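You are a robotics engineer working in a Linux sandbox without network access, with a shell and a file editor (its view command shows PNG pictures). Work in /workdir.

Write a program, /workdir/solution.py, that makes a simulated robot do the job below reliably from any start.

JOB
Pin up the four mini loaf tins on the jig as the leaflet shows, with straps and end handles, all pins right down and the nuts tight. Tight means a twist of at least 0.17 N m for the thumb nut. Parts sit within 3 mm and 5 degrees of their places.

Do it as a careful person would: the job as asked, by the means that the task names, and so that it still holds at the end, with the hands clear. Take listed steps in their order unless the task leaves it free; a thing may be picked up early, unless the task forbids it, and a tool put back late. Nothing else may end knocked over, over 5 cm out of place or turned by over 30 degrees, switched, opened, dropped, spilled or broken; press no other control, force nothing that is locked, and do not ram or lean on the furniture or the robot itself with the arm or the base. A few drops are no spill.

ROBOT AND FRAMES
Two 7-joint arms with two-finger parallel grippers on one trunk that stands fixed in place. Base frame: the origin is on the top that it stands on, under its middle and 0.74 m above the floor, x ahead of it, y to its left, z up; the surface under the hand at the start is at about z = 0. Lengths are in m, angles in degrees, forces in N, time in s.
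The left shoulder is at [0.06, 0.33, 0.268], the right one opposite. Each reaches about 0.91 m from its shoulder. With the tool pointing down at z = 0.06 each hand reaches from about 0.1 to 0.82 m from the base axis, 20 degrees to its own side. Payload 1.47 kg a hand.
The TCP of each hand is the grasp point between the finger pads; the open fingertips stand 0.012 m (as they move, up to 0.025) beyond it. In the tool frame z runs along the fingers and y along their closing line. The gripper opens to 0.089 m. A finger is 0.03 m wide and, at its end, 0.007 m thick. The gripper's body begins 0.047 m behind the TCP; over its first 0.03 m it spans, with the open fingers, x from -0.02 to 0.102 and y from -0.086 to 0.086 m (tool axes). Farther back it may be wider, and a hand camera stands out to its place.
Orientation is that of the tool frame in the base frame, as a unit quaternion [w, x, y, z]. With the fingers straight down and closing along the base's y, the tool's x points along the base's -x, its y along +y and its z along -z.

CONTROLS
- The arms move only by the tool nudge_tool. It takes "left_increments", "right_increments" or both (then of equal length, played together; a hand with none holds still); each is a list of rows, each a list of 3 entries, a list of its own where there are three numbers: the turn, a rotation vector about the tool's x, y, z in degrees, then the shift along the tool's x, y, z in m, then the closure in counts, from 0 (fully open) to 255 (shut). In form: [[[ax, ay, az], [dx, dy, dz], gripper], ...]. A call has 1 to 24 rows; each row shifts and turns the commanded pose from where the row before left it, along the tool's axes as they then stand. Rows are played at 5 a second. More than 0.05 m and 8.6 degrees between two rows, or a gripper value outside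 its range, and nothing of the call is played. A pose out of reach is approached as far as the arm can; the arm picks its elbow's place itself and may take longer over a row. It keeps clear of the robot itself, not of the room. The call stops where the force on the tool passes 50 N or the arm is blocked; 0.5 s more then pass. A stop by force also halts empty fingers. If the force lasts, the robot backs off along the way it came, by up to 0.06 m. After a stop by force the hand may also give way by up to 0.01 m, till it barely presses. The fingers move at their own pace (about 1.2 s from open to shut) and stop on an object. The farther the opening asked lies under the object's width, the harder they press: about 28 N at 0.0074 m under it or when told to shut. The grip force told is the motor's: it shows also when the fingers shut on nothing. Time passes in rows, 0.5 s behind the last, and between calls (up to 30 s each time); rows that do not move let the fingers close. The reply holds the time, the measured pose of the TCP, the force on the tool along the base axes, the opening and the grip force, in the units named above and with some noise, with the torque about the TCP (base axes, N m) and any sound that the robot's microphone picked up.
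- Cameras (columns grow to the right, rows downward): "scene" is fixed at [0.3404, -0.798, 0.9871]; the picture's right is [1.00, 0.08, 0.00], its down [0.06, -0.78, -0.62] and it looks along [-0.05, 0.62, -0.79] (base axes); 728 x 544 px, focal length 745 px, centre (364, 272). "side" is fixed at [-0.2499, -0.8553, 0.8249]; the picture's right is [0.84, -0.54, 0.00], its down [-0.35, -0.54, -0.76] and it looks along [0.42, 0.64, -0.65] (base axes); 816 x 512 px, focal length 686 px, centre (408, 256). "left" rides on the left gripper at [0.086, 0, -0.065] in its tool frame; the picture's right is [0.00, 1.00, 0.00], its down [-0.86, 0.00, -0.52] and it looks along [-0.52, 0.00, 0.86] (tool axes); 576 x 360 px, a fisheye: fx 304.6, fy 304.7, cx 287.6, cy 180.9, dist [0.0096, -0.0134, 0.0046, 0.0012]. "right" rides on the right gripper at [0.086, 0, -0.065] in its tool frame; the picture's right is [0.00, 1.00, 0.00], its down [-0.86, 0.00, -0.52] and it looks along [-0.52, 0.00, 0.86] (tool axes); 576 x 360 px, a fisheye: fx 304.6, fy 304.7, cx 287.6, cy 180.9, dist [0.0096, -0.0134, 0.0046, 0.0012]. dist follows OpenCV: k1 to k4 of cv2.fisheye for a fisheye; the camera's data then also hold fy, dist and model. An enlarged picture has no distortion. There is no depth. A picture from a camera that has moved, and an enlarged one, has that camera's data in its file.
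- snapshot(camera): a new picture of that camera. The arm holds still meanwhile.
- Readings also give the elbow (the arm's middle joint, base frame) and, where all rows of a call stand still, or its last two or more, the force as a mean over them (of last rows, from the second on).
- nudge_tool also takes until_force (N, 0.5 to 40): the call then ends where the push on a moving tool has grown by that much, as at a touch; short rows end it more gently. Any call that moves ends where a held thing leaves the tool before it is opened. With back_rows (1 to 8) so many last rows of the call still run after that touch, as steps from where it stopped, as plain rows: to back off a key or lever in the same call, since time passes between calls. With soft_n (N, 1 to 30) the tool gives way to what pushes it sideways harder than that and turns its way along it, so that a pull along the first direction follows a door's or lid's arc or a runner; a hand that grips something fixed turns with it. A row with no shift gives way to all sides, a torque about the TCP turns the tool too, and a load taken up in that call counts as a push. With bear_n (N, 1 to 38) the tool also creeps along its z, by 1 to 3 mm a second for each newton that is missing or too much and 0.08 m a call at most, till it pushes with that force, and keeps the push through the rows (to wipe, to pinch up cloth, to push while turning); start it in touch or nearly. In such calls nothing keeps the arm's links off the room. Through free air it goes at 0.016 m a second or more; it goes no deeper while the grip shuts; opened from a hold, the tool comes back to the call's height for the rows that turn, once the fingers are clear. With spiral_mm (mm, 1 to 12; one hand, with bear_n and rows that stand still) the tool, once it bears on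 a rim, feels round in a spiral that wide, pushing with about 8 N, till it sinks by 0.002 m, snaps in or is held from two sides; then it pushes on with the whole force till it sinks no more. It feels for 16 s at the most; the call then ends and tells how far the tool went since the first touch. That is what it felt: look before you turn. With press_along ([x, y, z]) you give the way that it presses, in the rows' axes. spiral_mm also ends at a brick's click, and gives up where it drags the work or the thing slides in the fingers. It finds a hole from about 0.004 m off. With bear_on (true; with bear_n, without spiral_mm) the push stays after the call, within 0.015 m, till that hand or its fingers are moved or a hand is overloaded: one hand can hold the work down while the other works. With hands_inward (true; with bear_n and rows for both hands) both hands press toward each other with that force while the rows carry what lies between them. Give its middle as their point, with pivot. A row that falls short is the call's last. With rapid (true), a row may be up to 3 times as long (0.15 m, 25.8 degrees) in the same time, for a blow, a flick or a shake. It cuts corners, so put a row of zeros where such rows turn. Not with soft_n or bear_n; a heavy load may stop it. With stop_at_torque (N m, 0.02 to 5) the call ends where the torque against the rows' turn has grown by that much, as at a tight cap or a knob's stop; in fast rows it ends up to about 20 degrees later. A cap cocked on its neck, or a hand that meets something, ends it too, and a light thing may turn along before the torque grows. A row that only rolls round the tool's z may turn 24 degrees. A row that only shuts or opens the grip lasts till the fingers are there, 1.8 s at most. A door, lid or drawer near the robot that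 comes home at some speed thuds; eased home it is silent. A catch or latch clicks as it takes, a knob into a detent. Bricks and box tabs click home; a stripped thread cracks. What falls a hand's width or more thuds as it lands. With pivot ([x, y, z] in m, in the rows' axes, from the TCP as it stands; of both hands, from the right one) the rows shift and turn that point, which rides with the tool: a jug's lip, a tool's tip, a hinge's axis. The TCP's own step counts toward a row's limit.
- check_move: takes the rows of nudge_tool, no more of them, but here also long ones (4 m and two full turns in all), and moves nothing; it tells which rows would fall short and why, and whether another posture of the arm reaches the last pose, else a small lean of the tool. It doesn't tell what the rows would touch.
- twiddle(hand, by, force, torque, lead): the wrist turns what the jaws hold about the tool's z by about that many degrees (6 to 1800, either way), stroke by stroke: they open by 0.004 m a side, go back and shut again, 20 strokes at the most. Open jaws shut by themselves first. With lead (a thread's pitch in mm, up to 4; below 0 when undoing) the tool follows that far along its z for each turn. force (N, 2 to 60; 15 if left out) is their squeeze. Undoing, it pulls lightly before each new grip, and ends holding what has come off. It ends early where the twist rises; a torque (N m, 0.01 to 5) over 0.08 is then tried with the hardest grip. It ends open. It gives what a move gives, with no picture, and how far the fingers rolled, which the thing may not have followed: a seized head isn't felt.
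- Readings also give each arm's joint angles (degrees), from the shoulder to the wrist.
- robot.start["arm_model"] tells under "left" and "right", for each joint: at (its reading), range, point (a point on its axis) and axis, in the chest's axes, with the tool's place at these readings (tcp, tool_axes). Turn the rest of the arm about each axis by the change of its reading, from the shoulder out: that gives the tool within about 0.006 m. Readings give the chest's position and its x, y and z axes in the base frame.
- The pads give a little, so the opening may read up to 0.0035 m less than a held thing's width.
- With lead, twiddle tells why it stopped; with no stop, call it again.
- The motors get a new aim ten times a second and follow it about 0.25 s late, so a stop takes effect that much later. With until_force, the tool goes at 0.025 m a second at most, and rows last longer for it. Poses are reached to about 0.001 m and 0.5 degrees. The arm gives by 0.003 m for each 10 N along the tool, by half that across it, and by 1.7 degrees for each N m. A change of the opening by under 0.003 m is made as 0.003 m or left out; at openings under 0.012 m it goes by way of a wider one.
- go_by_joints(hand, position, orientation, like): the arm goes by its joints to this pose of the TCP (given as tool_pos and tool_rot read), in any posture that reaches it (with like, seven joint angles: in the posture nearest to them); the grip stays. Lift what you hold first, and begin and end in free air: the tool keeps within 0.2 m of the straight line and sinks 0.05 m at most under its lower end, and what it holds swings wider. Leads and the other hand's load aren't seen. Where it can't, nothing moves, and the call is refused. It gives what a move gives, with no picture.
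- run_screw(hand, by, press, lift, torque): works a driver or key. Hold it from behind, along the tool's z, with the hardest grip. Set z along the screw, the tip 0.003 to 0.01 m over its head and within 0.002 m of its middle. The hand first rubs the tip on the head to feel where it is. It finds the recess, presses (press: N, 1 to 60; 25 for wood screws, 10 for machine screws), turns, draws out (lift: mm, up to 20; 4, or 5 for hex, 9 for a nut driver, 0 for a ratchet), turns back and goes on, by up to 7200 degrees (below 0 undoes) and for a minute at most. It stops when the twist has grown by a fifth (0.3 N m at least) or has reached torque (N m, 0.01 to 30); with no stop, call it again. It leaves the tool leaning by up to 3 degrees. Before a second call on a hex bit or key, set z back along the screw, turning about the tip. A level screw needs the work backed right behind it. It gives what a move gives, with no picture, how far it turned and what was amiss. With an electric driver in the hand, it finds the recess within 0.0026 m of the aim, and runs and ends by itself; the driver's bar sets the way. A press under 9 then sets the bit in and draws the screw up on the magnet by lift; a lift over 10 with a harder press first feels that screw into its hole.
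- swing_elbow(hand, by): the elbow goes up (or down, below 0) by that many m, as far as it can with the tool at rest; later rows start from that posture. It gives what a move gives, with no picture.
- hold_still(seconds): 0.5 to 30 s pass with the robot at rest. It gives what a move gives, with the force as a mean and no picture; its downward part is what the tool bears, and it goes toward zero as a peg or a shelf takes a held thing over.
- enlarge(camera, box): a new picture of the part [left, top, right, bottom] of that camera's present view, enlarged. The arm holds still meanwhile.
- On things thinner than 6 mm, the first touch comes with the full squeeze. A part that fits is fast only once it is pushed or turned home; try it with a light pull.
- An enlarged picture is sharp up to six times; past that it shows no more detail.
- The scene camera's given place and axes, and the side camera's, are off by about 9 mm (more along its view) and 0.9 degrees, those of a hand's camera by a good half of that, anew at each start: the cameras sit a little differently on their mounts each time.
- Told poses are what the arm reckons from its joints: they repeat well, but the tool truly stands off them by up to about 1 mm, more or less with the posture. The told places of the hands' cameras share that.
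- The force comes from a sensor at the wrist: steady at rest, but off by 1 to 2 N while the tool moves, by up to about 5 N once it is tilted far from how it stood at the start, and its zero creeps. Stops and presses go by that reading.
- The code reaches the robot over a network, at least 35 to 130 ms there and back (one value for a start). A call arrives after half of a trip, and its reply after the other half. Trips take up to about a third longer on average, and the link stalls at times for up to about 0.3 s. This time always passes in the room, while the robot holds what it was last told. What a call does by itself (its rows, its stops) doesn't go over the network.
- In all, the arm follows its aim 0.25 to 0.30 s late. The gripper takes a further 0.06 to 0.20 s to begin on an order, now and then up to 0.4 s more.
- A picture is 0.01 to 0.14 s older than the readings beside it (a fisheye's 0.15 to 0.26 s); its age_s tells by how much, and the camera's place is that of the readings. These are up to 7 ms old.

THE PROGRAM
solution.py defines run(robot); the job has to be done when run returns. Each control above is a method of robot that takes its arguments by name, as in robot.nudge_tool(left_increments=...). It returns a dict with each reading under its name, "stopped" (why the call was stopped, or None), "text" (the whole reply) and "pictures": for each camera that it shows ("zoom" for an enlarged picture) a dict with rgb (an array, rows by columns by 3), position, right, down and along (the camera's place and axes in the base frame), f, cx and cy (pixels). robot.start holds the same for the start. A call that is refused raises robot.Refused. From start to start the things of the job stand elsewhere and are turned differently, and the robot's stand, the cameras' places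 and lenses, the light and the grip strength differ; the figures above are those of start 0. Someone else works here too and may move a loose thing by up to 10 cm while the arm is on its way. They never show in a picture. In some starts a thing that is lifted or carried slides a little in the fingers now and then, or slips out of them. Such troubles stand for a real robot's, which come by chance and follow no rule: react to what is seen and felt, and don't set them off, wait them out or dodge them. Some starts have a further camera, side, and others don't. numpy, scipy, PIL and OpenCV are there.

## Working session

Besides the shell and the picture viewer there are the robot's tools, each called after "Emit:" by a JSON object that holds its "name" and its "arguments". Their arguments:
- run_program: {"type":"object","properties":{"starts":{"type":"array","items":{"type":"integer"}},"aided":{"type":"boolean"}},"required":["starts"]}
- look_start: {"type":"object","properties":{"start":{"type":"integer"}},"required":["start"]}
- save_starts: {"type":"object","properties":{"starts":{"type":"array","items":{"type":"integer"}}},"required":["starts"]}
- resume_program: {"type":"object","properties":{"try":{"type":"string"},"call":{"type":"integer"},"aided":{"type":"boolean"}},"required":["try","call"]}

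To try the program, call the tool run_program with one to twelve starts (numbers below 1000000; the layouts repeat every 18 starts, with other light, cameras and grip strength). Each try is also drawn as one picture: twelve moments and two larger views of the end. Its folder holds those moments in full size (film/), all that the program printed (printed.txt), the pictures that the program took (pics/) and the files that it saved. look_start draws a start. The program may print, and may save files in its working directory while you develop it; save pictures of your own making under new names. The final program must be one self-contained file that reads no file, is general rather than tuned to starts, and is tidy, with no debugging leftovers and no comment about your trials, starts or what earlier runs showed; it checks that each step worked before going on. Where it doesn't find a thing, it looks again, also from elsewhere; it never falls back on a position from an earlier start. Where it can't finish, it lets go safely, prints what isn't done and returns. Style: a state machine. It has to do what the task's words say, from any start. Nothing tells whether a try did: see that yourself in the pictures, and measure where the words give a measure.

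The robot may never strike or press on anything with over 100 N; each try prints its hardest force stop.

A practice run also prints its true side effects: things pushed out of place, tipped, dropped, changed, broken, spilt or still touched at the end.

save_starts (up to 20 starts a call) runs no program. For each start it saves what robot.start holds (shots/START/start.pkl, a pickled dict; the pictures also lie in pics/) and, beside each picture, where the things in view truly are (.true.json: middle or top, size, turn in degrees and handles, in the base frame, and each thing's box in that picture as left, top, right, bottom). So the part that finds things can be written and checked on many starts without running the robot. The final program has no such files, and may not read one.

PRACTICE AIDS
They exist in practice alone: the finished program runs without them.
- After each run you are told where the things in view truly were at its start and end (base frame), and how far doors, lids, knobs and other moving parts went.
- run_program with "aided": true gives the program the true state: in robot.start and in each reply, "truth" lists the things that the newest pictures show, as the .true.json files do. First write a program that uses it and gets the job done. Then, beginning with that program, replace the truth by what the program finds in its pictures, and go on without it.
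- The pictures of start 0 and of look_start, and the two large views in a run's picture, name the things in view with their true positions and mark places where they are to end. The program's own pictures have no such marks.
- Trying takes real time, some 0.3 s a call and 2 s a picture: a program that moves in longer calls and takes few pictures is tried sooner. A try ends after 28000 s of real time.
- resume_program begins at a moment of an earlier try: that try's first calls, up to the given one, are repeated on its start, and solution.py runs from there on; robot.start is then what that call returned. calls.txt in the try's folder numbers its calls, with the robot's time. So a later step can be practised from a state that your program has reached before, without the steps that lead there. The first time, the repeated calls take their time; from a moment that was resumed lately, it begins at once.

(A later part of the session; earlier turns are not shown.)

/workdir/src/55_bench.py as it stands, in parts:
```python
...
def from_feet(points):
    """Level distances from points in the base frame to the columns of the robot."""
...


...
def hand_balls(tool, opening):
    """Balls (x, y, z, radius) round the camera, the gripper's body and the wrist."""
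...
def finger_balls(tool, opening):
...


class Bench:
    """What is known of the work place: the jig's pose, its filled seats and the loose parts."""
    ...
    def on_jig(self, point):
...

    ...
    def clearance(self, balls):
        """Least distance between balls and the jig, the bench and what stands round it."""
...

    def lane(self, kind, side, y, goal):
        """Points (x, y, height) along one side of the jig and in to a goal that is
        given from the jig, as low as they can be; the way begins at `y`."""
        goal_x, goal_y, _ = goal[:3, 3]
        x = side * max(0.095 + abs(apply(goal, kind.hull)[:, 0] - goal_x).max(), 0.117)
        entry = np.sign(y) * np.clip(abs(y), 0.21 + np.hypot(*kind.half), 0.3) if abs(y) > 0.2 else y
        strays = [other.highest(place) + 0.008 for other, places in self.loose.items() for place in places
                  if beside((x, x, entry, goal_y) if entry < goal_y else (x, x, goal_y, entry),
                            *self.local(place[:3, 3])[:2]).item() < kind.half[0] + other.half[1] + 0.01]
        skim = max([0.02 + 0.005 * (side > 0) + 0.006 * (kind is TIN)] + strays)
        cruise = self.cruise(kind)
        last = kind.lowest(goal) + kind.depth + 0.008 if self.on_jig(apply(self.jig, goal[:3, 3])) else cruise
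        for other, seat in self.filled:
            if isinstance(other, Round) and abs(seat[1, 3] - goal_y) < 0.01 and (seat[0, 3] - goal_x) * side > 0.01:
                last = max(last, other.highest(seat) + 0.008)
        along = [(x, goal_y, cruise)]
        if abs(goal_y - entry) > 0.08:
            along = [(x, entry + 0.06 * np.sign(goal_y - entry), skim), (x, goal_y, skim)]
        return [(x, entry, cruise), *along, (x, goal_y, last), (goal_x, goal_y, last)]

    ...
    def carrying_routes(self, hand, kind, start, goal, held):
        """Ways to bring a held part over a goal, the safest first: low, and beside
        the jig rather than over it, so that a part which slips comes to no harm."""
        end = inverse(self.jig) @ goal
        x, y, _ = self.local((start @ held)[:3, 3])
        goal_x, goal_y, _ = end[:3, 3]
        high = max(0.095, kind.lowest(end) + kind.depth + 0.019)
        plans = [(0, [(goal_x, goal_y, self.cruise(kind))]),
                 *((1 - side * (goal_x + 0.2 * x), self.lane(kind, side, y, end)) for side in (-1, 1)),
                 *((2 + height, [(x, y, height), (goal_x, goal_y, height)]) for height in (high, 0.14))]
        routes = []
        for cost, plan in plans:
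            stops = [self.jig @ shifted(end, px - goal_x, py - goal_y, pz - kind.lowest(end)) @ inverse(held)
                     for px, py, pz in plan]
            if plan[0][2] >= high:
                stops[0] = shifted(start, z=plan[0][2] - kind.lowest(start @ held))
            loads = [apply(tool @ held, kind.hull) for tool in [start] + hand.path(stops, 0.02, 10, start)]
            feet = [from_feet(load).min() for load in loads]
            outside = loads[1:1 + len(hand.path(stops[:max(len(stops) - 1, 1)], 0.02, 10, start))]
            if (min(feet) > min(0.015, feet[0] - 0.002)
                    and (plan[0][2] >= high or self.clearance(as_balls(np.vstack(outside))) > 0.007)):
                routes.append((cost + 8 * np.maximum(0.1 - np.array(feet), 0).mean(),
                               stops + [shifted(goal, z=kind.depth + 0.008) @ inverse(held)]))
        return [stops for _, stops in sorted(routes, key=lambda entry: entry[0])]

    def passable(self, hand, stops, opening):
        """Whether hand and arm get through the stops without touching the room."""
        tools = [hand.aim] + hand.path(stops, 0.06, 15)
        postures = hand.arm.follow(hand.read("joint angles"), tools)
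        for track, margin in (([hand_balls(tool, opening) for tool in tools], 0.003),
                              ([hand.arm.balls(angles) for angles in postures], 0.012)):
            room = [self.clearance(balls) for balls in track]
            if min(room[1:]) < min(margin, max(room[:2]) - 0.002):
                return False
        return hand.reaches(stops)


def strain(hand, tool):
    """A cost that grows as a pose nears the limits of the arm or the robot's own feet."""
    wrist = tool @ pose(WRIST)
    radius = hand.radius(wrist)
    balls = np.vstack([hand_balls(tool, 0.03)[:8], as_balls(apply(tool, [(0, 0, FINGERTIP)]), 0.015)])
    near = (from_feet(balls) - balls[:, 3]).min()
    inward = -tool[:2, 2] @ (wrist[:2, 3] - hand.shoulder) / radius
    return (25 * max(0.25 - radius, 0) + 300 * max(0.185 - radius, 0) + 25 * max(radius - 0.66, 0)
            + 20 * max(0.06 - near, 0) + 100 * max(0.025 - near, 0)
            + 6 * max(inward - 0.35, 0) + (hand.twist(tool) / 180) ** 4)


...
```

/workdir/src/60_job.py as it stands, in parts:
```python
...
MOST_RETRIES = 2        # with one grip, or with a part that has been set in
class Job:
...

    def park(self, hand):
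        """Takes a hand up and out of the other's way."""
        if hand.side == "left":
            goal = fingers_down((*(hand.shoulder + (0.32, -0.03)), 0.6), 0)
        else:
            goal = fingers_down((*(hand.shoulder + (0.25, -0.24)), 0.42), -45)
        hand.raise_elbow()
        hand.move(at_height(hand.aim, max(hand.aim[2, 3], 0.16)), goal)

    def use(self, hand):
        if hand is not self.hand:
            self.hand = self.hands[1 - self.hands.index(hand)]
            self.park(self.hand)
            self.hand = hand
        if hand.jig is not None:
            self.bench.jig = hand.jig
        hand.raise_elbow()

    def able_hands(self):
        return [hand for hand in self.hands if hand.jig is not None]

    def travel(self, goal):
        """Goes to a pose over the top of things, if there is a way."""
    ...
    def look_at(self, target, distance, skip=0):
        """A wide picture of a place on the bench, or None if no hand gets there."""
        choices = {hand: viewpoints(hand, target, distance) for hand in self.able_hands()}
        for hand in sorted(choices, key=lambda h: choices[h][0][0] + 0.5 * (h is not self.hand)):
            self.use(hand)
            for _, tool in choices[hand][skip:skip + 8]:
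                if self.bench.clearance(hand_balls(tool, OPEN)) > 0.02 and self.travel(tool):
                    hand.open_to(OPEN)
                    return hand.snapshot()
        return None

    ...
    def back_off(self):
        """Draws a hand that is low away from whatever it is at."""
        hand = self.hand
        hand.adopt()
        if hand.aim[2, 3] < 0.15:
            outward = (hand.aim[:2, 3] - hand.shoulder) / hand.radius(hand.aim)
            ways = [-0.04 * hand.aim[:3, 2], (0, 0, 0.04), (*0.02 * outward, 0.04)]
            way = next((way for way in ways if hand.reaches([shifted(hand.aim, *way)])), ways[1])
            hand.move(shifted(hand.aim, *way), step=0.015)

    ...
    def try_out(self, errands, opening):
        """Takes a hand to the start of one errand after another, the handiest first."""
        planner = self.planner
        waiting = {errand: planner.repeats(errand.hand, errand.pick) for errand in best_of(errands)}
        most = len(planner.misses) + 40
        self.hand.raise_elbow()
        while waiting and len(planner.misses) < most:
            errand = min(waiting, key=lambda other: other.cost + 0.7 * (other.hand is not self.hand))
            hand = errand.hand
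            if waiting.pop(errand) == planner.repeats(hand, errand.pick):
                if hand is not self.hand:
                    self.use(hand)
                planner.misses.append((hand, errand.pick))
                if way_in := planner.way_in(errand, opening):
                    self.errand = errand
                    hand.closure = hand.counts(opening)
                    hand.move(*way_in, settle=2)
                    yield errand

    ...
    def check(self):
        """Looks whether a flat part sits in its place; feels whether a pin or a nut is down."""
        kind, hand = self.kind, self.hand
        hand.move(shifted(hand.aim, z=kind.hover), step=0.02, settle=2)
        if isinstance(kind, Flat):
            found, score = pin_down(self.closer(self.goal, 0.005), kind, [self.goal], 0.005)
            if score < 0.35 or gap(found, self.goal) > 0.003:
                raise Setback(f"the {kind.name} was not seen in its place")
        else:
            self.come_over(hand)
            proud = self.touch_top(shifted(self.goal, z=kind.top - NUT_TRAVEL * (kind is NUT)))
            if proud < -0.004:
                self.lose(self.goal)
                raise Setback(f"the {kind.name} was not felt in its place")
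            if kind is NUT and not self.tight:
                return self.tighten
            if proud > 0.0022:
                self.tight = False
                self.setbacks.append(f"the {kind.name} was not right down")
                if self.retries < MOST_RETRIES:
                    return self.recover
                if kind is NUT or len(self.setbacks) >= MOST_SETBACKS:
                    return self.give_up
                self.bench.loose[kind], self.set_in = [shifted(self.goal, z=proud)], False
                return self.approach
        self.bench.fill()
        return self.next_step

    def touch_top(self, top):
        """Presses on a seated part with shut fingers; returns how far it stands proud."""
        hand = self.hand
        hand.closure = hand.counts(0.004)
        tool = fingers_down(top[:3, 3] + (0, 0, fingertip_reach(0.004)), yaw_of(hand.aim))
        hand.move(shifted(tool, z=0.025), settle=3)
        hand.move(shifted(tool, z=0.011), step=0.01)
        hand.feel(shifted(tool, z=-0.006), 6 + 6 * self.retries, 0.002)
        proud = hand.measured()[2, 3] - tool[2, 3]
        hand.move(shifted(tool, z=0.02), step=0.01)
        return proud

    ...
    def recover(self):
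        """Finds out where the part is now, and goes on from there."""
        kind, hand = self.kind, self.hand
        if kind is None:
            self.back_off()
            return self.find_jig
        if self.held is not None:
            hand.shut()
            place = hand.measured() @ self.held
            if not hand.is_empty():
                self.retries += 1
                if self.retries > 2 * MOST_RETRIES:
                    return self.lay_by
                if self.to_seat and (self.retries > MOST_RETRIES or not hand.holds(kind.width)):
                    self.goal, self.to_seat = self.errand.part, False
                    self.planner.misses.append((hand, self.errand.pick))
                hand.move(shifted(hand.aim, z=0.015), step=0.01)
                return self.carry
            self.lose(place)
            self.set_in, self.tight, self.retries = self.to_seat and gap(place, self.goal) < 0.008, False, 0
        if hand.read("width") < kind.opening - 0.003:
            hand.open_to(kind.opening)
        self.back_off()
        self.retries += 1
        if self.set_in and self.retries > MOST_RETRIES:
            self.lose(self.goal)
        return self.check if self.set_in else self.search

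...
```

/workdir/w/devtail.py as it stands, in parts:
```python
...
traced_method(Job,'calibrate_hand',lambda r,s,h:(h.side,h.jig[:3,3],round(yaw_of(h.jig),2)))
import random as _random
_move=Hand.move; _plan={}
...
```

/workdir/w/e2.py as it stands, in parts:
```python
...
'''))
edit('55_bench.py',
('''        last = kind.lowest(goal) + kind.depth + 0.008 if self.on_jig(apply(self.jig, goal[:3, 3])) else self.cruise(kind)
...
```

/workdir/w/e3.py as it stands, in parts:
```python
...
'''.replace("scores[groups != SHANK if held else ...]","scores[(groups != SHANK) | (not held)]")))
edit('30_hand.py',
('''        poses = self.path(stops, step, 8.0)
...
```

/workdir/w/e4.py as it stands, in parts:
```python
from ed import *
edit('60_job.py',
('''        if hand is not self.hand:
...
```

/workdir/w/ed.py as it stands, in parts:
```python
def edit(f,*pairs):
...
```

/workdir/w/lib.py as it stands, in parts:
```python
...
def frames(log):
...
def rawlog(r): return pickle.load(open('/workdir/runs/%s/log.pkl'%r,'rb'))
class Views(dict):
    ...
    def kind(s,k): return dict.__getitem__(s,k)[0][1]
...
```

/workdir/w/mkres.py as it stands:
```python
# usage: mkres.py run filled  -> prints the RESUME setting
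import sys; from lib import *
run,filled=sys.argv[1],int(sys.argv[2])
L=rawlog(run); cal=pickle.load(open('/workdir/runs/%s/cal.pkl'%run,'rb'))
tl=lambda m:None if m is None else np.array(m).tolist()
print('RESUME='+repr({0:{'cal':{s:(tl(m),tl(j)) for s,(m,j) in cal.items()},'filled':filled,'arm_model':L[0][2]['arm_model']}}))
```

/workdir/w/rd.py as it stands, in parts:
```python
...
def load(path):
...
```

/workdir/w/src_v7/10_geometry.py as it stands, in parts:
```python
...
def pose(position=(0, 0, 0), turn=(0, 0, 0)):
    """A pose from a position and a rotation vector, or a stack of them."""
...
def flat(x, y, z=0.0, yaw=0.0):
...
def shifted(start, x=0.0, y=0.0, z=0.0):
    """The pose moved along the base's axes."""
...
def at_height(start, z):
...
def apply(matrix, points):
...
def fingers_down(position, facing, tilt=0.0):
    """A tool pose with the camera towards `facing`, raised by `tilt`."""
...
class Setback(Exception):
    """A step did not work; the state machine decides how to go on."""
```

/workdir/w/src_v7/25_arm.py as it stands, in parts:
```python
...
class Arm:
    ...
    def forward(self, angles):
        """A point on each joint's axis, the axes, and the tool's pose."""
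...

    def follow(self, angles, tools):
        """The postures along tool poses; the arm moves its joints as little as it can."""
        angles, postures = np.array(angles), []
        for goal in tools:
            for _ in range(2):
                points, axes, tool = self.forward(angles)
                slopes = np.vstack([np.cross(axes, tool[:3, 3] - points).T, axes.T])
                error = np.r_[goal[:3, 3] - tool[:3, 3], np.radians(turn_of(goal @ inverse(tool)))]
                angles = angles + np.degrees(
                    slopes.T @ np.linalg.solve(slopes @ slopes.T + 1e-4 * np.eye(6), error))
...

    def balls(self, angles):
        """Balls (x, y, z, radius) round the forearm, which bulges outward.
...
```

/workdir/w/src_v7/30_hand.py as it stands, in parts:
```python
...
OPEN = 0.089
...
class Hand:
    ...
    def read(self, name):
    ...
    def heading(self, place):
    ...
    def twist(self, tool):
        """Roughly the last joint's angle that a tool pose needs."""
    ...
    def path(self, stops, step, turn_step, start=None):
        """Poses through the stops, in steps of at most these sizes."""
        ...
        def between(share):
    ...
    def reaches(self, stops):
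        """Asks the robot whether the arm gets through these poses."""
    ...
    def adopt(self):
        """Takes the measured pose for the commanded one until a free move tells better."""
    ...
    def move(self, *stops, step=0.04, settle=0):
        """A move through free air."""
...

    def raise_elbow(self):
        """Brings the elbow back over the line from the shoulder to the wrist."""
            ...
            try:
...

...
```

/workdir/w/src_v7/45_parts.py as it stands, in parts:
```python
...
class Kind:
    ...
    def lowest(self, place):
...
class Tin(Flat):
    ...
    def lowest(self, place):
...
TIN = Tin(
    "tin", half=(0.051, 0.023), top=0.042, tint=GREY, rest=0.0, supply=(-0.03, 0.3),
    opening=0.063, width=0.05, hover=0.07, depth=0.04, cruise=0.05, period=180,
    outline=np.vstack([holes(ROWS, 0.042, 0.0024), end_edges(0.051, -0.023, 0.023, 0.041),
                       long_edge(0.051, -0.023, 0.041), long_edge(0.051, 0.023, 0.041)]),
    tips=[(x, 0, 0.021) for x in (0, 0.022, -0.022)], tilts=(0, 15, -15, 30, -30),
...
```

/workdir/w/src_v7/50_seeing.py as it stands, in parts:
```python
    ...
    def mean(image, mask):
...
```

```bash
cd /workdir/w; cat > e1.py <<'EOF'
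from ed import *
edit('25_arm.py',
("""    def follow(self, angles, tools):
        \"\"\"The postures along tool poses; the arm moves its joints as little as it can.\"\"\"
""","""    def follow(self, angles, tools, free=True):
        \"\"\"The postures along tool poses; the arm moves its free joints as little as it can.\"\"\"
"""),
("""axes.T])
                error""","""axes.T]) * free
                error"""),
("""    def balls(self, angles):""","""    def unwinding(self, angles):
        \"\"\"Postures on the way to the one that has the tool where it is and the third joint at zero.\"\"\"
        turn, lean, wind, bend, _, wrist, roll = angles
        guess = turn + wind, lean * np.cos(np.radians(wind)), 0, bend, 0, wrist, roll
        goal = self.follow(guess, [self.forward(angles)[2]] * 6, np.arange(7) != 2)[-1]
        return np.linspace(angles, goal, 12)

    def balls(self, angles):"""))
EOF
python3 e1.py; cat > q21.py <<'EOF'
from lib import *
import os
rows=[]
for r in sorted(glob.glob('../runs/02[458]_*')):
    r=os.path.basename(r)
    L=rawlog(r); cal=pickle.load(open('/workdir/runs/%s/cal.pkl'%r,'rb'))
    st=L[0][2]; b=Bench(); b.jig=cal['left'][1]
    for s in('left','right'):
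        arm=Arm(st,s)
        for i,(n,k,d,_) in enumerate(L):
            if (s+'_increments' in k) and s+'_joint angles' in d and n=='nudge_tool':
                a=np.array(d[s+'_joint angles']); z=d[s+'_tool_pos'][2]
                if abs(a[2])>30 and z>0.125 and (d[s+'_width']>0.05 or d[s+'_width']<0.006):
                    t0=arm.forward(a)[2]; a=arm.follow(a,[at_height(t0,max(z,0.18))]*2)[-1]; t0=arm.forward(a)[2]
                    way=arm.unwinding(a); T=[arm.forward(q)[2] for q in way]
                    err=np.linalg.norm((T[-1]-t0)[:3])
                    dev=max(np.linalg.norm((t-t0)[:3,3]) for t in T); sink=t0[2,3]-min(t[2,3] for t in T)
                    room=min(b.clearance(np.vstack([hand_balls(t,d[s+'_width']),finger_balls(t,d[s+'_width'])])) for t in T)
                    aroom=[b.clearance(arm.balls(q)) for q in way]
                    lim=((way[-1]>arm.limits[:,0])&(way[-1]<arm.limits[:,1])).all()
                    rows.append((r,s,i,a[2],err,dev,sink,room,min(aroom),aroom[0],lim,abs(way[-1]-a).max()))
pickle.dump(rows,open('unw.pkl','wb'))
X=np.array([x[3:] for x in rows],float); print(len(X))
for lo,hi in((30,50),(50,70),(70,100),(100,180)):
    m=(abs(X[:,0])>=lo)&(abs(X[:,0])<hi); Y=X[m]
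    print(lo,hi,m.sum(),'err max %.4f dev 50/95/max %s sink %s room min/5%% %s arm %s in limits %.2f'%(Y[:,1].max(),np.percentile(Y[:,2],[50,95,100]),np.percentile(Y[:,3],[50,95,100]),np.percentile(Y[:,4],[0,5]),np.percentile(Y[:,5],[0,5]),Y[:,7].mean()))
for x in rows:
    if x[4]>0.001 or not x[10] or x[7]<0.01: print(x[:3],np.round(x[3:],3))
EOF
python3 q21.py | head -70
```

```text
704
30 50 292 err max 0.0000 dev 50/95/max [0.0108 0.0241 0.0863] sink [0.     0.0164 0.0296] room min/5% [0.0084 0.0585] arm [0.006  0.0711] in limits 1.00
50 70 114 err max 0.0000 dev 50/95/max [0.0414 0.0985 0.1022] sink [0.     0.021  0.0454] room min/5% [0.0331 0.0609] arm [0.0065 0.0225] in limits 0.99
70 100 50 err max 0.0000 dev 50/95/max [0.0723 0.1351 0.323 ] sink [0.     0.0863 0.137 ] room min/5% [-0.0522 -0.0111] arm [0.0318 0.0824] in limits 1.00
100 180 229 err max 2.8136 dev 50/95/max [0.1667 0.5806 1.4591] sink [0.086  0.1974 0.594 ] room min/5% [-0.6435 -0.0453] arm [-0.5134 -0.009 ] in limits 0.98
('024_start108', 'right', 103) [-116.958    0.       0.172    0.153   -0.051    0.13     0.239    1.     117.412]
('024_start113', 'right', 34) [123.29    0.      0.106   0.098  -0.021   0.185   0.272   1.    123.29 ]
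('024_start113', 'right', 47) [144.198   0.      0.982   0.179  -0.153   0.047   0.253   0.    362.733]
('024_start126', 'right', 102) [-113.202    0.       0.185    0.162   -0.056    0.122    0.237    1.     114.083]
('024_start127', 'right', 34) [120.289   0.      0.114   0.104  -0.028   0.179   0.272   1.    120.289]
('024_start127', 'right', 37) [94.624  0.     0.089  0.083 -0.007  0.2    0.272  1.    94.624]
('024_start127', 'right', 40) [80.345  0.     0.088  0.08  -0.006  0.174  0.183  1.    80.345]
('024_start127', 'right', 220) [153.297   0.      0.159   0.149  -0.011   0.174   0.302   1.    153.297]
('024_start127', 'right', 667) [132.454   0.      0.185   0.147   0.006   0.155   0.292   1.    132.454]
('024_start127', 'right', 729) [153.298   0.      0.157   0.15   -0.016   0.197   0.316   1.    153.298]
('024_start127', 'right', 734) [141.714   0.      0.179   0.155  -0.009   0.137   0.255   1.    141.714]
('024_start127', 'right', 770) [129.665   0.      0.192   0.148  -0.001   0.153   0.292   1.    129.665]
('024_start128', 'right', 34) [118.141   0.      0.113   0.104  -0.027   0.18    0.272   1.    118.141]
('024_start128', 'right', 37) [94.61   0.     0.094  0.087 -0.012  0.196  0.272  1.    94.61 ]
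('024_start128', 'right', 40) [81.1    0.     0.092  0.084 -0.01   0.172  0.181  1.    81.1  ]
('024_start137', 'right', 34) [119.583   0.      0.112   0.103  -0.026   0.18    0.272   1.    119.583]
('024_start137', 'right', 37) [94.798  0.     0.092  0.085 -0.009  0.198  0.272  1.    94.798]
('024_start137', 'right', 40) [80.795  0.     0.089  0.082 -0.008  0.174  0.183  1.    80.795]
('024_start137', 'right', 47) [ 138.635    1.723    1.104    0.588   -0.341   -0.234    0.259    0.    1239.857]
('025_start145', 'right', 35) [109.861   0.      0.165   0.14   -0.054   0.137   0.271   1.    109.861]
('025_start145', 'right', 38) [101.728   0.      0.167   0.139  -0.022   0.139   0.175   1.    101.728]
('025_start145', 'right', 41) [94.797  0.     0.169  0.137 -0.052  0.032  0.032  1.    94.797]
('025_start145', 'right', 44) [107.098   0.      0.14    0.126  -0.037   0.166   0.28    1.    107.098]
('025_start145', 'right', 169) [152.392   0.      0.161   0.15   -0.012   0.173   0.302   1.    152.392]
('025_start149', 'right', 34) [125.751   0.      0.105   0.097  -0.02    0.186   0.272   1.    125.751]
('025_start150', 'left', 392) [-37.424   0.      0.01    0.009   0.008   0.084   0.093   1.     37.424]
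('025_start158', 'left', 146) [64.232  0.     0.053  0.     0.077  0.118  0.283  0.    75.709]
('025_start158', 'right', 36) [109.48    0.      0.167   0.141  -0.053   0.135   0.271   1.    109.48 ]
('025_start158', 'right', 39) [102.553   0.      0.173   0.143  -0.024   0.122   0.122   1.    102.553]
('025_start158', 'right', 42) [106.865   0.      0.149   0.132  -0.045   0.158   0.274   1.    106.865]
('028_start180', 'right', 105) [-112.273    0.       0.187    0.163   -0.057    0.12     0.237    1.     113.039]
('028_start181', 'right', 35) [110.05    0.      0.161   0.138  -0.054   0.14    0.272   1.    110.05 ]
('028_start181', 'right', 38) [101.422   0.      0.164   0.137  -0.023   0.141   0.203   1.    101.422]
('028_start181', 'right', 41) [94.103  0.     0.165  0.134 -0.051  0.038  0.038  1.    94.103]
('028_start181', 'right', 44) [107.096   0.      0.136   0.123  -0.035   0.169   0.281   1.    107.096]
('028_start181', 'right', 48) [ 143.458    2.443    0.6      0.511   -0.268   -0.239    0.246    0.    2664.723]
('028_start181', 'right', 135) [152.194   0.      0.157   0.148  -0.013   0.175   0.301   1.    152.194]
('028_start182', 'right', 34) [126.37    0.      0.104   0.096  -0.019   0.187   0.272   1.    126.37 ]
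('028_start185', 'right', 35) [109.775   0.      0.168   0.142  -0.052   0.134   0.272   1.    109.775]
('028_start185', 'right', 38) [102.63    0.      0.173   0.143  -0.024   0.123   0.123   1.    102.63 ]
('028_start185', 'right', 41) [107.075   0.      0.15    0.132  -0.046   0.157   0.275   1.    107.075]
('028_start185', 'right', 64) [141.569   0.      0.167   0.146  -0.041   0.134   0.26    1.    141.569]
('028_start191', 'right', 34) [118.703   0.      0.113   0.104  -0.028   0.18    0.272   1.    118.703]
('028_start191', 'right', 37) [94.877  0.     0.091  0.085 -0.009  0.199  0.272  1.    94.877]
('028_start191', 'right', 40) [80.803  0.     0.089  0.082 -0.008  0.175  0.183  1.    80.803]
('028_start191', 'right', 139) [153.096   0.      0.161   0.151  -0.028   0.183   0.328   1.    153.096]
('028_start191', 'right', 524) [154.49    0.      0.157   0.151  -0.015   0.198   0.318   1.    154.49 ]
('028_start191', 'right', 571) [138.698   0.      0.183   0.147  -0.006   0.165   0.292   1.    138.698]
('028_start194', 'right', 34) [119.927   0.      0.111   0.102  -0.026   0.181   0.272   1.    119.927]
('028_start194', 'right', 37) [94.505  0.     0.086  0.08  -0.003  0.203  0.272  1.    94.505]
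('028_start194', 'right', 40) [79.612  0.     0.084  0.077 -0.003  0.177  0.185  1.    79.612]
('028_start198', 'left', 542) [158.619   0.      0.178   0.163  -0.001  -0.006  -0.006   1.    158.619]
('028_start198', 'left', 559) [145.201   2.814   1.459   0.594  -0.643  -0.513   0.225   0.    704.178]
```

```bash
cd /workdir/w; cat > e1.py <<'EOF'
from ed import *
edit('30_hand.py',
("""    def raise_elbow(self):""","""    def take_posture(self, angles):
        \"\"\"Goes by the joints to another posture with the tool where it is.\"\"\"
        x, y, z, w = Rotation.from_matrix(self.aim[:3, :3]).as_quat()
        try:
            self.reading = self.robot.go_by_joints(hand=self.side, position=self.aim[:3, 3].tolist(),
                                                   orientation=[w, x, y, z], like=angles.tolist())
        except self.robot.Refused:
            return
        self.adopt()

    def raise_elbow(self):"""))
between('55_bench.py',"    def passable(self","\n\ndef strain(",'''    def roomy(self, hand, tools, postures, opening):
        """Whether hand and arm keep off the room, or at least come no nearer to it than they begin."""
        for track, margin in (([hand_balls(tool, opening) for tool in tools], 0.003),
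                              ([hand.arm.balls(angles) for angles in postures], 0.012)):
            room = [self.clearance(balls) for balls in track]
            if min(room[1:]) < min(margin, max(room[:2]) - 0.002):
                return False
        return True

    def unobstructed(self, hand, stops, opening):
        tools = [hand.aim] + hand.path(stops, 0.06, 15)
        return self.roomy(hand, tools, hand.arm.follow(hand.read("joint angles"), tools), opening)

    def passable(self, hand, stops, opening):
        """Whether hand and arm get through the stops without touching the room."""
        return self.unobstructed(hand, stops, opening) and hand.reaches(stops)
''')
between('60_job.py',"    def park(self, hand):","    def able_hands",'''    def straighten(self):
        """Brings the elbow up.  The shoulder's first and third joints drift apart, which would swing
        the arm aside; they are unwound where the hand is, or else with the upper arm upright."""
        hand = self.hand
        upright = flat(*hand.shoulder, 0, hand.heading(hand.aim)) @ fingers_down((0.45, 0, 0.36), hand.twist(hand.aim))
        for most, place in ((15, at_height(hand.aim, max(hand.aim[2, 3], 0.18))), (60, upright)):
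            if self.bench.jig is not None and abs(hand.read("joint angles")[2]) > most and self.travel(place):
                postures = hand.arm.unwinding(hand.read("joint angles"))
                tools = np.array([hand.arm.forward(angles)[2] for angles in postures])
                if (tools[:, 2, 3].min() > 0.15 and abs(tools - tools[0])[:, :3, 3].max() < 0.1
                        and self.bench.roomy(hand, tools, postures, OPEN)):
                    hand.take_posture(postures[-1])
        hand.raise_elbow()

    def park(self):
        """Takes the hand up and out of the other's way."""
        hand = self.hand
        if hand.side == "left":
            goal = fingers_down((*(hand.shoulder + (0.32, -0.03)), 0.6), 0)
        else:
            goal = fingers_down((*(hand.shoulder + (0.25, -0.24)), 0.42), -45)
        self.straighten()
        stops = [at_height(hand.aim, max(hand.aim[2, 3], 0.16)), goal]
        if self.bench.jig is not None and not self.bench.unobstructed(hand, stops, hand.read("width")):
            raise Setback(f"the {hand.side} arm had no room to draw back")
        hand.move(*stops)

    def use(self, hand):
        if hand is not self.hand:
            self.hand = self.hands[1 - self.hands.index(hand)]
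            self.park()
            self.hand = hand
        if hand.jig is not None:
            self.bench.jig = hand.jig
        self.straighten()

''')
edit('60_job.py',
("""        self.hand.raise_elbow()
        while waiting""","""        self.straighten()
        while waiting"""),
("""        hand = self.hand
        for action in (self.let_go, self.back_off, partial(self.park, hand), partial(hand.open_to, OPEN)):""",
"""        for action in (self.let_go, self.back_off, self.park, partial(self.hand.open_to, OPEN)):"""),
("""        hand.move(shifted(hand.aim, z=kind.hover), step=0.02, settle=2)
        if isinstance(kind, Flat):""","""        if hand.aim[2, 3] < 0.15:
            hand.move(shifted(hand.aim, z=kind.hover), step=0.02, settle=2)
        if isinstance(kind, Flat):"""),
("6 + 6 * self.retries, 0.002)","6 + 6 * min(self.retries, MOST_RETRIES), 0.002)"),
("        if self.set_in and self.retries > MOST_RETRIES:","        if self.set_in and isinstance(kind, Flat) and self.retries > MOST_RETRIES:"),
("""                if self.bench.clearance(hand_balls(tool, OPEN)) > 0.02 and self.travel(tool):""",
"""                body = hand_balls(tool, OPEN)
                if self.bench.clearance(body) > 0.02 and from_feet(body).min() > 0.09 and self.travel(tool):"""))
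edit('55_bench.py',
("""        plans = [(0, [(goal_x, goal_y, self.cruise(kind))]),
                 *((1 - side * (goal_x + 0.2 * x), self.lane(kind, side, y, end)) for side in (-1, 1)),""",
"""        plans = [(0, [(goal_x, goal_y, self.cruise(kind))]),
                 *((1 - side * (goal_x + 0.2 * x) + 8 * floor, self.lane(kind, side, y, end, floor))
                   for side in (-1, 1) for floor in (0, 0.06, 0.09)),"""),
("def lane(self, kind, side, y, goal):","def lane(self, kind, side, y, goal, floor):"),
("""given from the jig, as low as they can be; the way begins at `y`.""","""given from the jig, as low as they can be over a floor; the way begins at `y`."""),
("""(kind is TIN)] + strays)
        cruise = self.cruise(kind)
        last = kind.lowest(goal) + kind.depth + 0.008 if self.on_jig(apply(self.jig, goal[:3, 3])) else cruise""",
"""(kind is TIN), floor] + strays)
        cruise = max(self.cruise(kind), floor)
        last = kind.lowest(goal) + kind.depth + 0.008 if self.on_jig(apply(self.jig, goal[:3, 3])) else cruise"""))
EOF
python3 e1.py; grep -n "park\|raise_elbow" devtail.py ../src/*.py; python3 - <<'EOF'
from lib import *
# how near the feet were the search views so far
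import os
v=[]
for r in sorted(glob.glob('../runs/02[458]_*')):
    r=os.path.basename(r); L=rawlog(r)
    for i,n,side,pic,reading,_ in frames(L):
        if n=='snapshot':
            w,x,y,z=reading[side+'_tool_rot']; t=pose(reading[side+'_tool_pos'],Rotation.from_quat([x,y,z,w]).as_rotvec(degrees=True))
            v.append((round(from_feet(hand_balls(t,OPEN)).min(),3),r,i,side,reading[side+'_tool_pos']))
v.sort(); print(len(v)); [print(x) for x in v[:25]]
EOF
```

```text
../src/30_hand.py:164:    def raise_elbow(self):
../src/60_job.py:59:        hand.raise_elbow()
../src/60_job.py:61:    def park(self):
../src/60_job.py:77:            self.park()
../src/60_job.py:489:        for action in (self.let_go, self.back_off, self.park, partial(self.hand.open_to, OPEN)):
376
(np.float64(0.032), '028_start191', 526, 'right', [0.1533, 0.2493, 0.1649])
(np.float64(0.034), '024_start127', 731, 'right', [0.1542, 0.2486, 0.163])
(np.float64(0.038), '028_start191', 459, 'right', [0.1407, 0.225, 0.1577])
(np.float64(0.039), '024_start127', 759, 'left', [0.1322, -0.1889, 0.1641])
(np.float64(0.041), '028_start191', 545, 'left', [0.1332, -0.1876, 0.1629])
(np.float64(0.042), '028_start198', 75, 'right', [0.2351, 0.3587, 0.2711])
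(np.float64(0.044), '024_start127', 656, 'left', [0.1006, -0.1752, 0.1625])
(np.float64(0.047), '024_start127', 743, 'left', [0.1382, 0.4671, 0.1648])
(np.float64(0.048), '028_start191', 469, 'left', [0.0971, -0.1729, 0.1612])
(np.float64(0.055), '024_start127', 234, 'right', [0.1305, 0.164, 0.2713])
(np.float64(0.056), '024_start126', 400, 'left', [0.2513, -0.3266, 0.1612])
(np.float64(0.056), '028_start198', 261, 'left', [0.2515, -0.3284, 0.1655])
(np.float64(0.057), '024_start108', 486, 'left', [0.2522, -0.3258, 0.162])
(np.float64(0.057), '024_start127', 633, 'left', [0.1624, 0.0084, 0.1635])
(np.float64(0.057), '028_start180', 417, 'left', [0.2527, -0.3264, 0.1608])
(np.float64(0.057), '028_start198', 540, 'left', [0.1542, -0.0567, 0.1624])
(np.float64(0.058), '028_start198', 515, 'left', [0.254, -0.3266, 0.1614])
(np.float64(0.059), '028_start191', 451, 'left', [0.1641, 0.0077, 0.1641])
(np.float64(0.059), '028_start194', 132, 'right', [0.2292, 0.3352, 0.2693])
(np.float64(0.061), '028_start194', 152, 'right', [0.2311, 0.3337, 0.2711])
(np.float64(0.068), '028_start194', 280, 'right', [0.1974, 0.241, 0.2605])
(np.float64(0.069), '024_start137', 113, 'right', [0.1994, 0.2432, 0.2651])
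(np.float64(0.069), '028_start181', 118, 'right', [0.1983, 0.2409, 0.2609])
(np.float64(0.07), '028_start181', 151, 'right', [0.132, 0.1632, 0.2713])
(np.float64(0.07), '028_start191', 117, 'right', [0.2021, 0.2433, 0.2649])
```

```bash
cd /workdir/w; sed -i 's/from_feet(body).min() > 0.09/from_feet(body).min() > 0.045/' ../src/60_job.py
cat > e1.py <<'EOF'
s=open('/workdir/w/devtail.py').read()
if 'take_posture' not in s:
    s=s.replace("import random as _random","""_tp=Hand.take_posture
def take_posture(self,angles):
    before=self.read('joint angles'); aim=self.aim; t=ROBOT.t; _tp(self,angles)
    print('      #%d unwind %s'%(len(ROBOT.log)-1,self.side),np.round(before),'->',np.round(self.read('joint angles')),'miss %.1f deg, tool off %.1f mm, %.1f s'%(abs(angles-self.read('joint angles')).max(),1000*np.linalg.norm((aim-self.aim)[:3,3]),ROBOT.t-t),self.reading['stopped'] or '')
Hand.take_posture=take_posture
import random as _random""")
    open('/workdir/w/devtail.py','w').write(s)
EOF
python3 e1.py; R=$(python3 mkres.py 028_start198 16); ./build.sh dev "BUDGET=9000; CALLS=2500; STEP_CALLS=600; LOOSE_NUTS=True; $R"
```

```text
2278 solution.py
```

Emit:
{"name": "resume_program", "arguments": {"try": "028_start198", "call": 516}}

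```text
start 198: the program ran to its end; ended at 846 s after 102 calls; force stops 0; side effects: none; picture: runs/029_start198/film.png
truly, at the start (base frame, m): mini loaf tin middle [0.055, 0.139, 0.021], turned -73.0 degrees; mini loaf tin middle [0.237, 0.362, 0.021], turned 168.0 degrees; mini loaf tin middle [0.317, 0.203, 0.021], turned -100.0 degrees; mini loaf tin middle [0.407, 0.342, 0.021], turned 24.0 degrees; flat strap middle [0.418, -0.05, 0.015], turned -90.0 degrees; flat strap middle [0.466, -0.05, 0.015], turned -90.0 degrees; tack pin middle [0.195, -0.305, 0.025], turned -90.0 degrees; tack pin middle [0.195, -0.35, 0.025], turned -90.0 degrees; tack pin middle [0.238, -0.305, 0.025], turned -90.0 degrees; tack pin middle [0.238, -0.35, 0.025], turned -90.0 degrees; tack pin middle [0.281, -0.305, 0.025], turned -90.0 degrees; tack pin middle [0.281, -0.35, 0.025], turned -90.0 degrees; tack pin middle [0.324, -0.305, 0.025], turned -90.0 degrees; tack pin middle [0.324, -0.35, 0.025], turned -90.0 degrees; end handle middle [0.418, -0.294, 0.009], turned -114.0 degrees; end handle middle [0.493, -0.36, 0.009], turned -90.0 degrees
truly, at the end (base frame, m): mini loaf tin middle [0.3, -0.089, 0.039], turned -90.0 degrees; mini loaf tin middle [0.3, -0.011, 0.039], turned 90.0 degrees; mini loaf tin middle [0.3, -0.167, 0.039], turned -90.0 degrees; mini loaf tin middle [0.3, 0.067, 0.039], turned -90.0 degrees; flat strap middle [0.268, -0.05, 0.061], turned -90.0 degrees; flat strap middle [0.332, -0.05, 0.061], turned -90.0 degrees; tack pin middle [0.268, 0.067, 0.063], turned -45.0 degrees; tack pin middle [0.332, 0.067, 0.063], turned -54.0 degrees; tack pin middle [0.268, -0.167, 0.063], turned -89.0 degrees; tack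 pin middle [0.268, -0.011, 0.063], turned -90.0 degrees; tack pin middle [0.332, -0.167, 0.063], turned -90.0 degrees; tack pin middle [0.332, -0.089, 0.063], turned -90.0 degrees; tack pin middle [0.268, -0.089, 0.063], turned -90.0 degrees; tack pin middle [0.332, -0.011, 0.063], turned -90.0 degrees; end handle middle [0.301, 0.129, 0.071], turned 91.0 degrees; end handle middle [0.301, -0.229, 0.071], turned -90.0 degrees
 831.5 #87 recover !!!!!!!! the left arm had no room to draw back
 831.5 #87 recover !!!!!!!! the left arm had no room to draw back
 831.5 #87 recover !!!!!!!! the left arm had no room to draw back
 831.5 #87 recover !!!!!!!! the left arm had no room to draw back
 843.4 #96 recover !!!!!!!! the left arm had no room to draw back
 843.4 #96 give_up !!!!!!!! no thumb nut was found that can be taken
Stopped because no thumb nut was found that can be taken. Not done: 4 x thumb nut
END t 846.2
```

```bash
cd /workdir; cut -c1-220 runs/029_start198/out.txt
```

```text
   0.0 #0 find_jig 
   0.0 #0 next_step ======== 16 thumb nut [-0.032 -0.176]
   0.0 #0 search 
         no way (arm) travel l [ 0.19 -0.1   0.36] f-74 l0
      #7 spot (0.024 -0.355 z4 l0 y0) (-0.020 -0.356 z4 l0 y0) (-0.062 -0.356 z4 l0 y0) (-0.105 -0.356 z4 l0 y0)
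 760.2 #7 approach 
      #7 to_seat 167 errands [('r', 2.2), ('r', 2.2), ('r', 2.2)]
         no way (arm) travel l [ 0.19 -0.1   0.36] f-74 l0
         no way (arm) way_in l [ 0.24 -0.4   0.05] f270 l15
         no way (arm) travel l [ 0.19 -0.1   0.36] f-74 l0
 764.4 #14 recover !!!!!!!! the left arm had no room to draw back
 764.4 #14 search 
         no way (arm) travel l [ 0.19 -0.1   0.36] f-74 l0
 766.0 #17 recover !!!!!!!! the left arm had no room to draw back
 766.0 #17 search 
         no way (arm) travel l [ 0.19 -0.1   0.36] f-74 l0
         no way (arm) travel l [ 0.19 -0.1   0.36] f-74 l0
 769.3 #23 recover !!!!!!!! the left arm had no room to draw back
 769.3 #23 search 
         no way (arm) travel l [ 0.19 -0.1   0.36] f-74 l0
 770.9 #26 recover !!!!!!!! the left arm had no room to draw back
 770.9 #26 search 
         no way (arm) travel l [ 0.19 -0.1   0.36] f-74 l0
         no way (arm) travel l [ 0.15 -0.06  0.16] f-76 l15
         no way (arm) travel l [ 0.17 -0.06  0.16] f239 l15
         no way (arm) travel l [ 0.16 -0.09  0.16] f-76 l0
         no way (arm) travel l [ 0.15 -0.09  0.16] f239 l0
         no way (arm) travel l [ 0.17 -0.09  0.16] f-31 l0
         no way (arm) travel l [ 0.18 -0.07  0.16] f194 l15
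         no way (arm) travel l [ 0.15 -0.08  0.16] f194 l0
      #39 spot 
 777.6 #39 approach 
      #39 to_seat 167 errands [('r', 2.2), ('r', 2.2), ('r', 2.2)]
      #44 unwind left [-56.   8. 134. 101.  -6.  84.  94.] -> [ 76.  -5.  -1. 101.  -0.  84.  88.] miss 1.1 deg, tool off 0.5 mm, 3.5 s 
 785.7 #44 recover !!!!!!!! the left arm had no room to draw back
 785.7 #44 search 
      #47 spot 
 788.9 #47 approach 
      #47 to_seat 167 errands [('r', 2.2), ('r', 2.2), ('r', 2.2)]
      #50 unwind left [ 61.   2. -16. 128.   1.  35.  -0.] -> [ 61.   2. -16. 128.   1.  35.  -0.] miss 16.2 deg, tool off 0.4 mm, 1.2 s 
      #53 unwind left [ 61.   2. -16. 128.   1.  35.  -0.] -> [ 61.   2. -16. 128.   1.  35.  -0.] miss 16.2 deg, tool off 0.0 mm, 1.2 s 
 795.0 #53 recover !!!!!!!! the left arm had no room to draw back
 795.0 #53 search 
      #56 unwind left [ 61.   2. -16. 128.   1.  35.  -0.] -> [ 61.   2. -16. 128.   1.  35.  -0.] miss 16.2 deg, tool off 0.0 mm, 1.2 s 
 797.6 #56 recover !!!!!!!! the left arm had no room to draw back
 797.6 #56 search 
      #59 unwind left [ 61.   2. -16. 128.   1.  35.  -0.] -> [ 61.   2. -16. 128.   1.  35.  -0.] miss 16.2 deg, tool off 0.0 mm, 1.2 s 
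 800.2 #59 recover !!!!!!!! the left arm had no room to draw back
 800.2 #59 search 
      #62 unwind left [ 61.   2. -16. 128.   1.  35.  -0.] -> [ 61.   2. -16. 128.   1.  35.  -0.] miss 16.2 deg, tool off 0.0 mm, 1.2 s 
 802.8 #62 recover !!!!!!!! the left arm had no room to draw back
 802.8 #62 search 
      #65 unwind left [ 61.   2. -16. 128.   1.  35.  -0.] -> [ 61.   2. -16. 128.   1.  35.  -0.] miss 16.2 deg, tool off 0.0 mm, 1.2 s 
         no way (room) travel l [0.45 0.37 0.16] f6 l0
         no way (room) travel l [0.42 0.35 0.16] f51 l15
         no way (room) travel l [0.45 0.36 0.16] f-39 l0
         no way (room) travel l [0.45 0.38 0.16] f51 l0
         no way (room) travel l [0.44 0.35 0.16] f96 l15
         no way (room) travel l [0.42 0.37 0.16] f6 l15
      #68 unwind left [ 61.   2. -16. 128.   1.  35.  -0.] -> [ 61.   2. -16. 128.   1.  35.  -0.] miss 16.2 deg, tool off 0.0 mm, 1.2 s 
 808.1 #68 recover !!!!!!!! the left arm had no room to draw back
 808.1 #68 search 
      #71 unwind left [ 61.   2. -16. 128.   1.  35.  -0.] -> [ 61.   2. -16. 128.   1.  35.  -0.] miss 16.2 deg, tool off 0.0 mm, 1.2 s 
      #78 spot (-0.019 -0.355 z4 l0 y0) (-0.108 -0.356 z0 l0 y0) (0.024 -0.355 z4 l0 y0) (-0.062 -0.355 z4 l0 y0)
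 814.2 #78 approach 
      #78 to_seat 167 errands [('r', 2.2), ('r', 2.3), ('r', 2.3)]
 814.2 #78 recover !!!!!!!! the left arm had no room to draw back
 814.2 #78 search 
 814.2 #78 recover !!!!!!!! the left arm had no room to draw back
 814.2 #78 search 
 814.2 #78 recover !!!!!!!! the left arm had no room to draw back
 814.2 #78 search 
 814.2 #78 recover !!!!!!!! the left arm had no room to draw back
 814.2 #78 search 
      #81 spot 
 824.1 #81 approach 
      #81 to_seat 167 errands [('r', 2.2), ('r', 2.3), ('r', 2.3)]
 824.1 #81 recover !!!!!!!! the left arm had no room to draw back
 824.1 #81 search 
      #84 spot 
 827.8 #84 approach 
      #84 to_seat 167 errands [('r', 2.2), ('r', 2.3), ('r', 2.3)]
      #87 unwind left [ 66.  19. -24. 103.   8.  60.  38.] -> [ 45.  17.  -0. 103.  -1.  60.  44.] miss 0.4 deg, tool off 0.6 mm, 1.4 s 
 831.5 #87 recover !!!!!!!! the left arm had no room to draw back
 831.5 #87 search 
 831.5 #87 recover !!!!!!!! the left arm had no room to draw back
 831.5 #87 search 
 831.5 #87 recover !!!!!!!! the left arm had no room to draw back
 831.5 #87 search 
 831.5 #87 recover !!!!!!!! the left arm had no room to draw back
 831.5 #87 search 
         no way (room) travel l [0.45 0.38 0.16] f51 l0
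         no way (room) travel l [0.44 0.35 0.16] f96 l15
         no way (room) travel l [0.42 0.37 0.16] f6 l15
         no way (room) travel l [0.44 0.36 0.16] f-84 l0
      #90 spot 
 836.8 #90 approach 
      #90 to_seat 167 errands [('r', 2.2), ('r', 2.3), ('r', 2.3)]
      #93 unwind left [ 25.  -1. -24. 125. -10.  68. 147.] -> [ 25.  -1. -24. 125. -10.  68. 147.] miss 24.0 deg, tool off 0.2 mm, 1.4 s 
      #96 unwind left [ 25.  -1. -24. 125. -10.  68. 147.] -> [ 25.  -1. -24. 125. -10.  68. 147.] miss 24.0 deg, tool off 0.1 mm, 1.3 s 
 843.4 #96 recover !!!!!!!! the left arm had no room to draw back
 843.4 #96 search 
 843.4 #96 give_up !!!!!!!! no thumb nut was found that can be taken
Stopped because no thumb nut was found that can be taken. Not done: 4 x thumb nut
 843.4 #96 retreat 
      #99 unwind left [ 25.  -1. -24. 125. -10.  68. 147.] -> [ 25.  -1. -24. 125. -10.  68. 147.] miss 24.0 deg, tool off 0.1 mm, 1.3 s 
While getting clear, the left arm had no room to draw back.
END t 846.2
```

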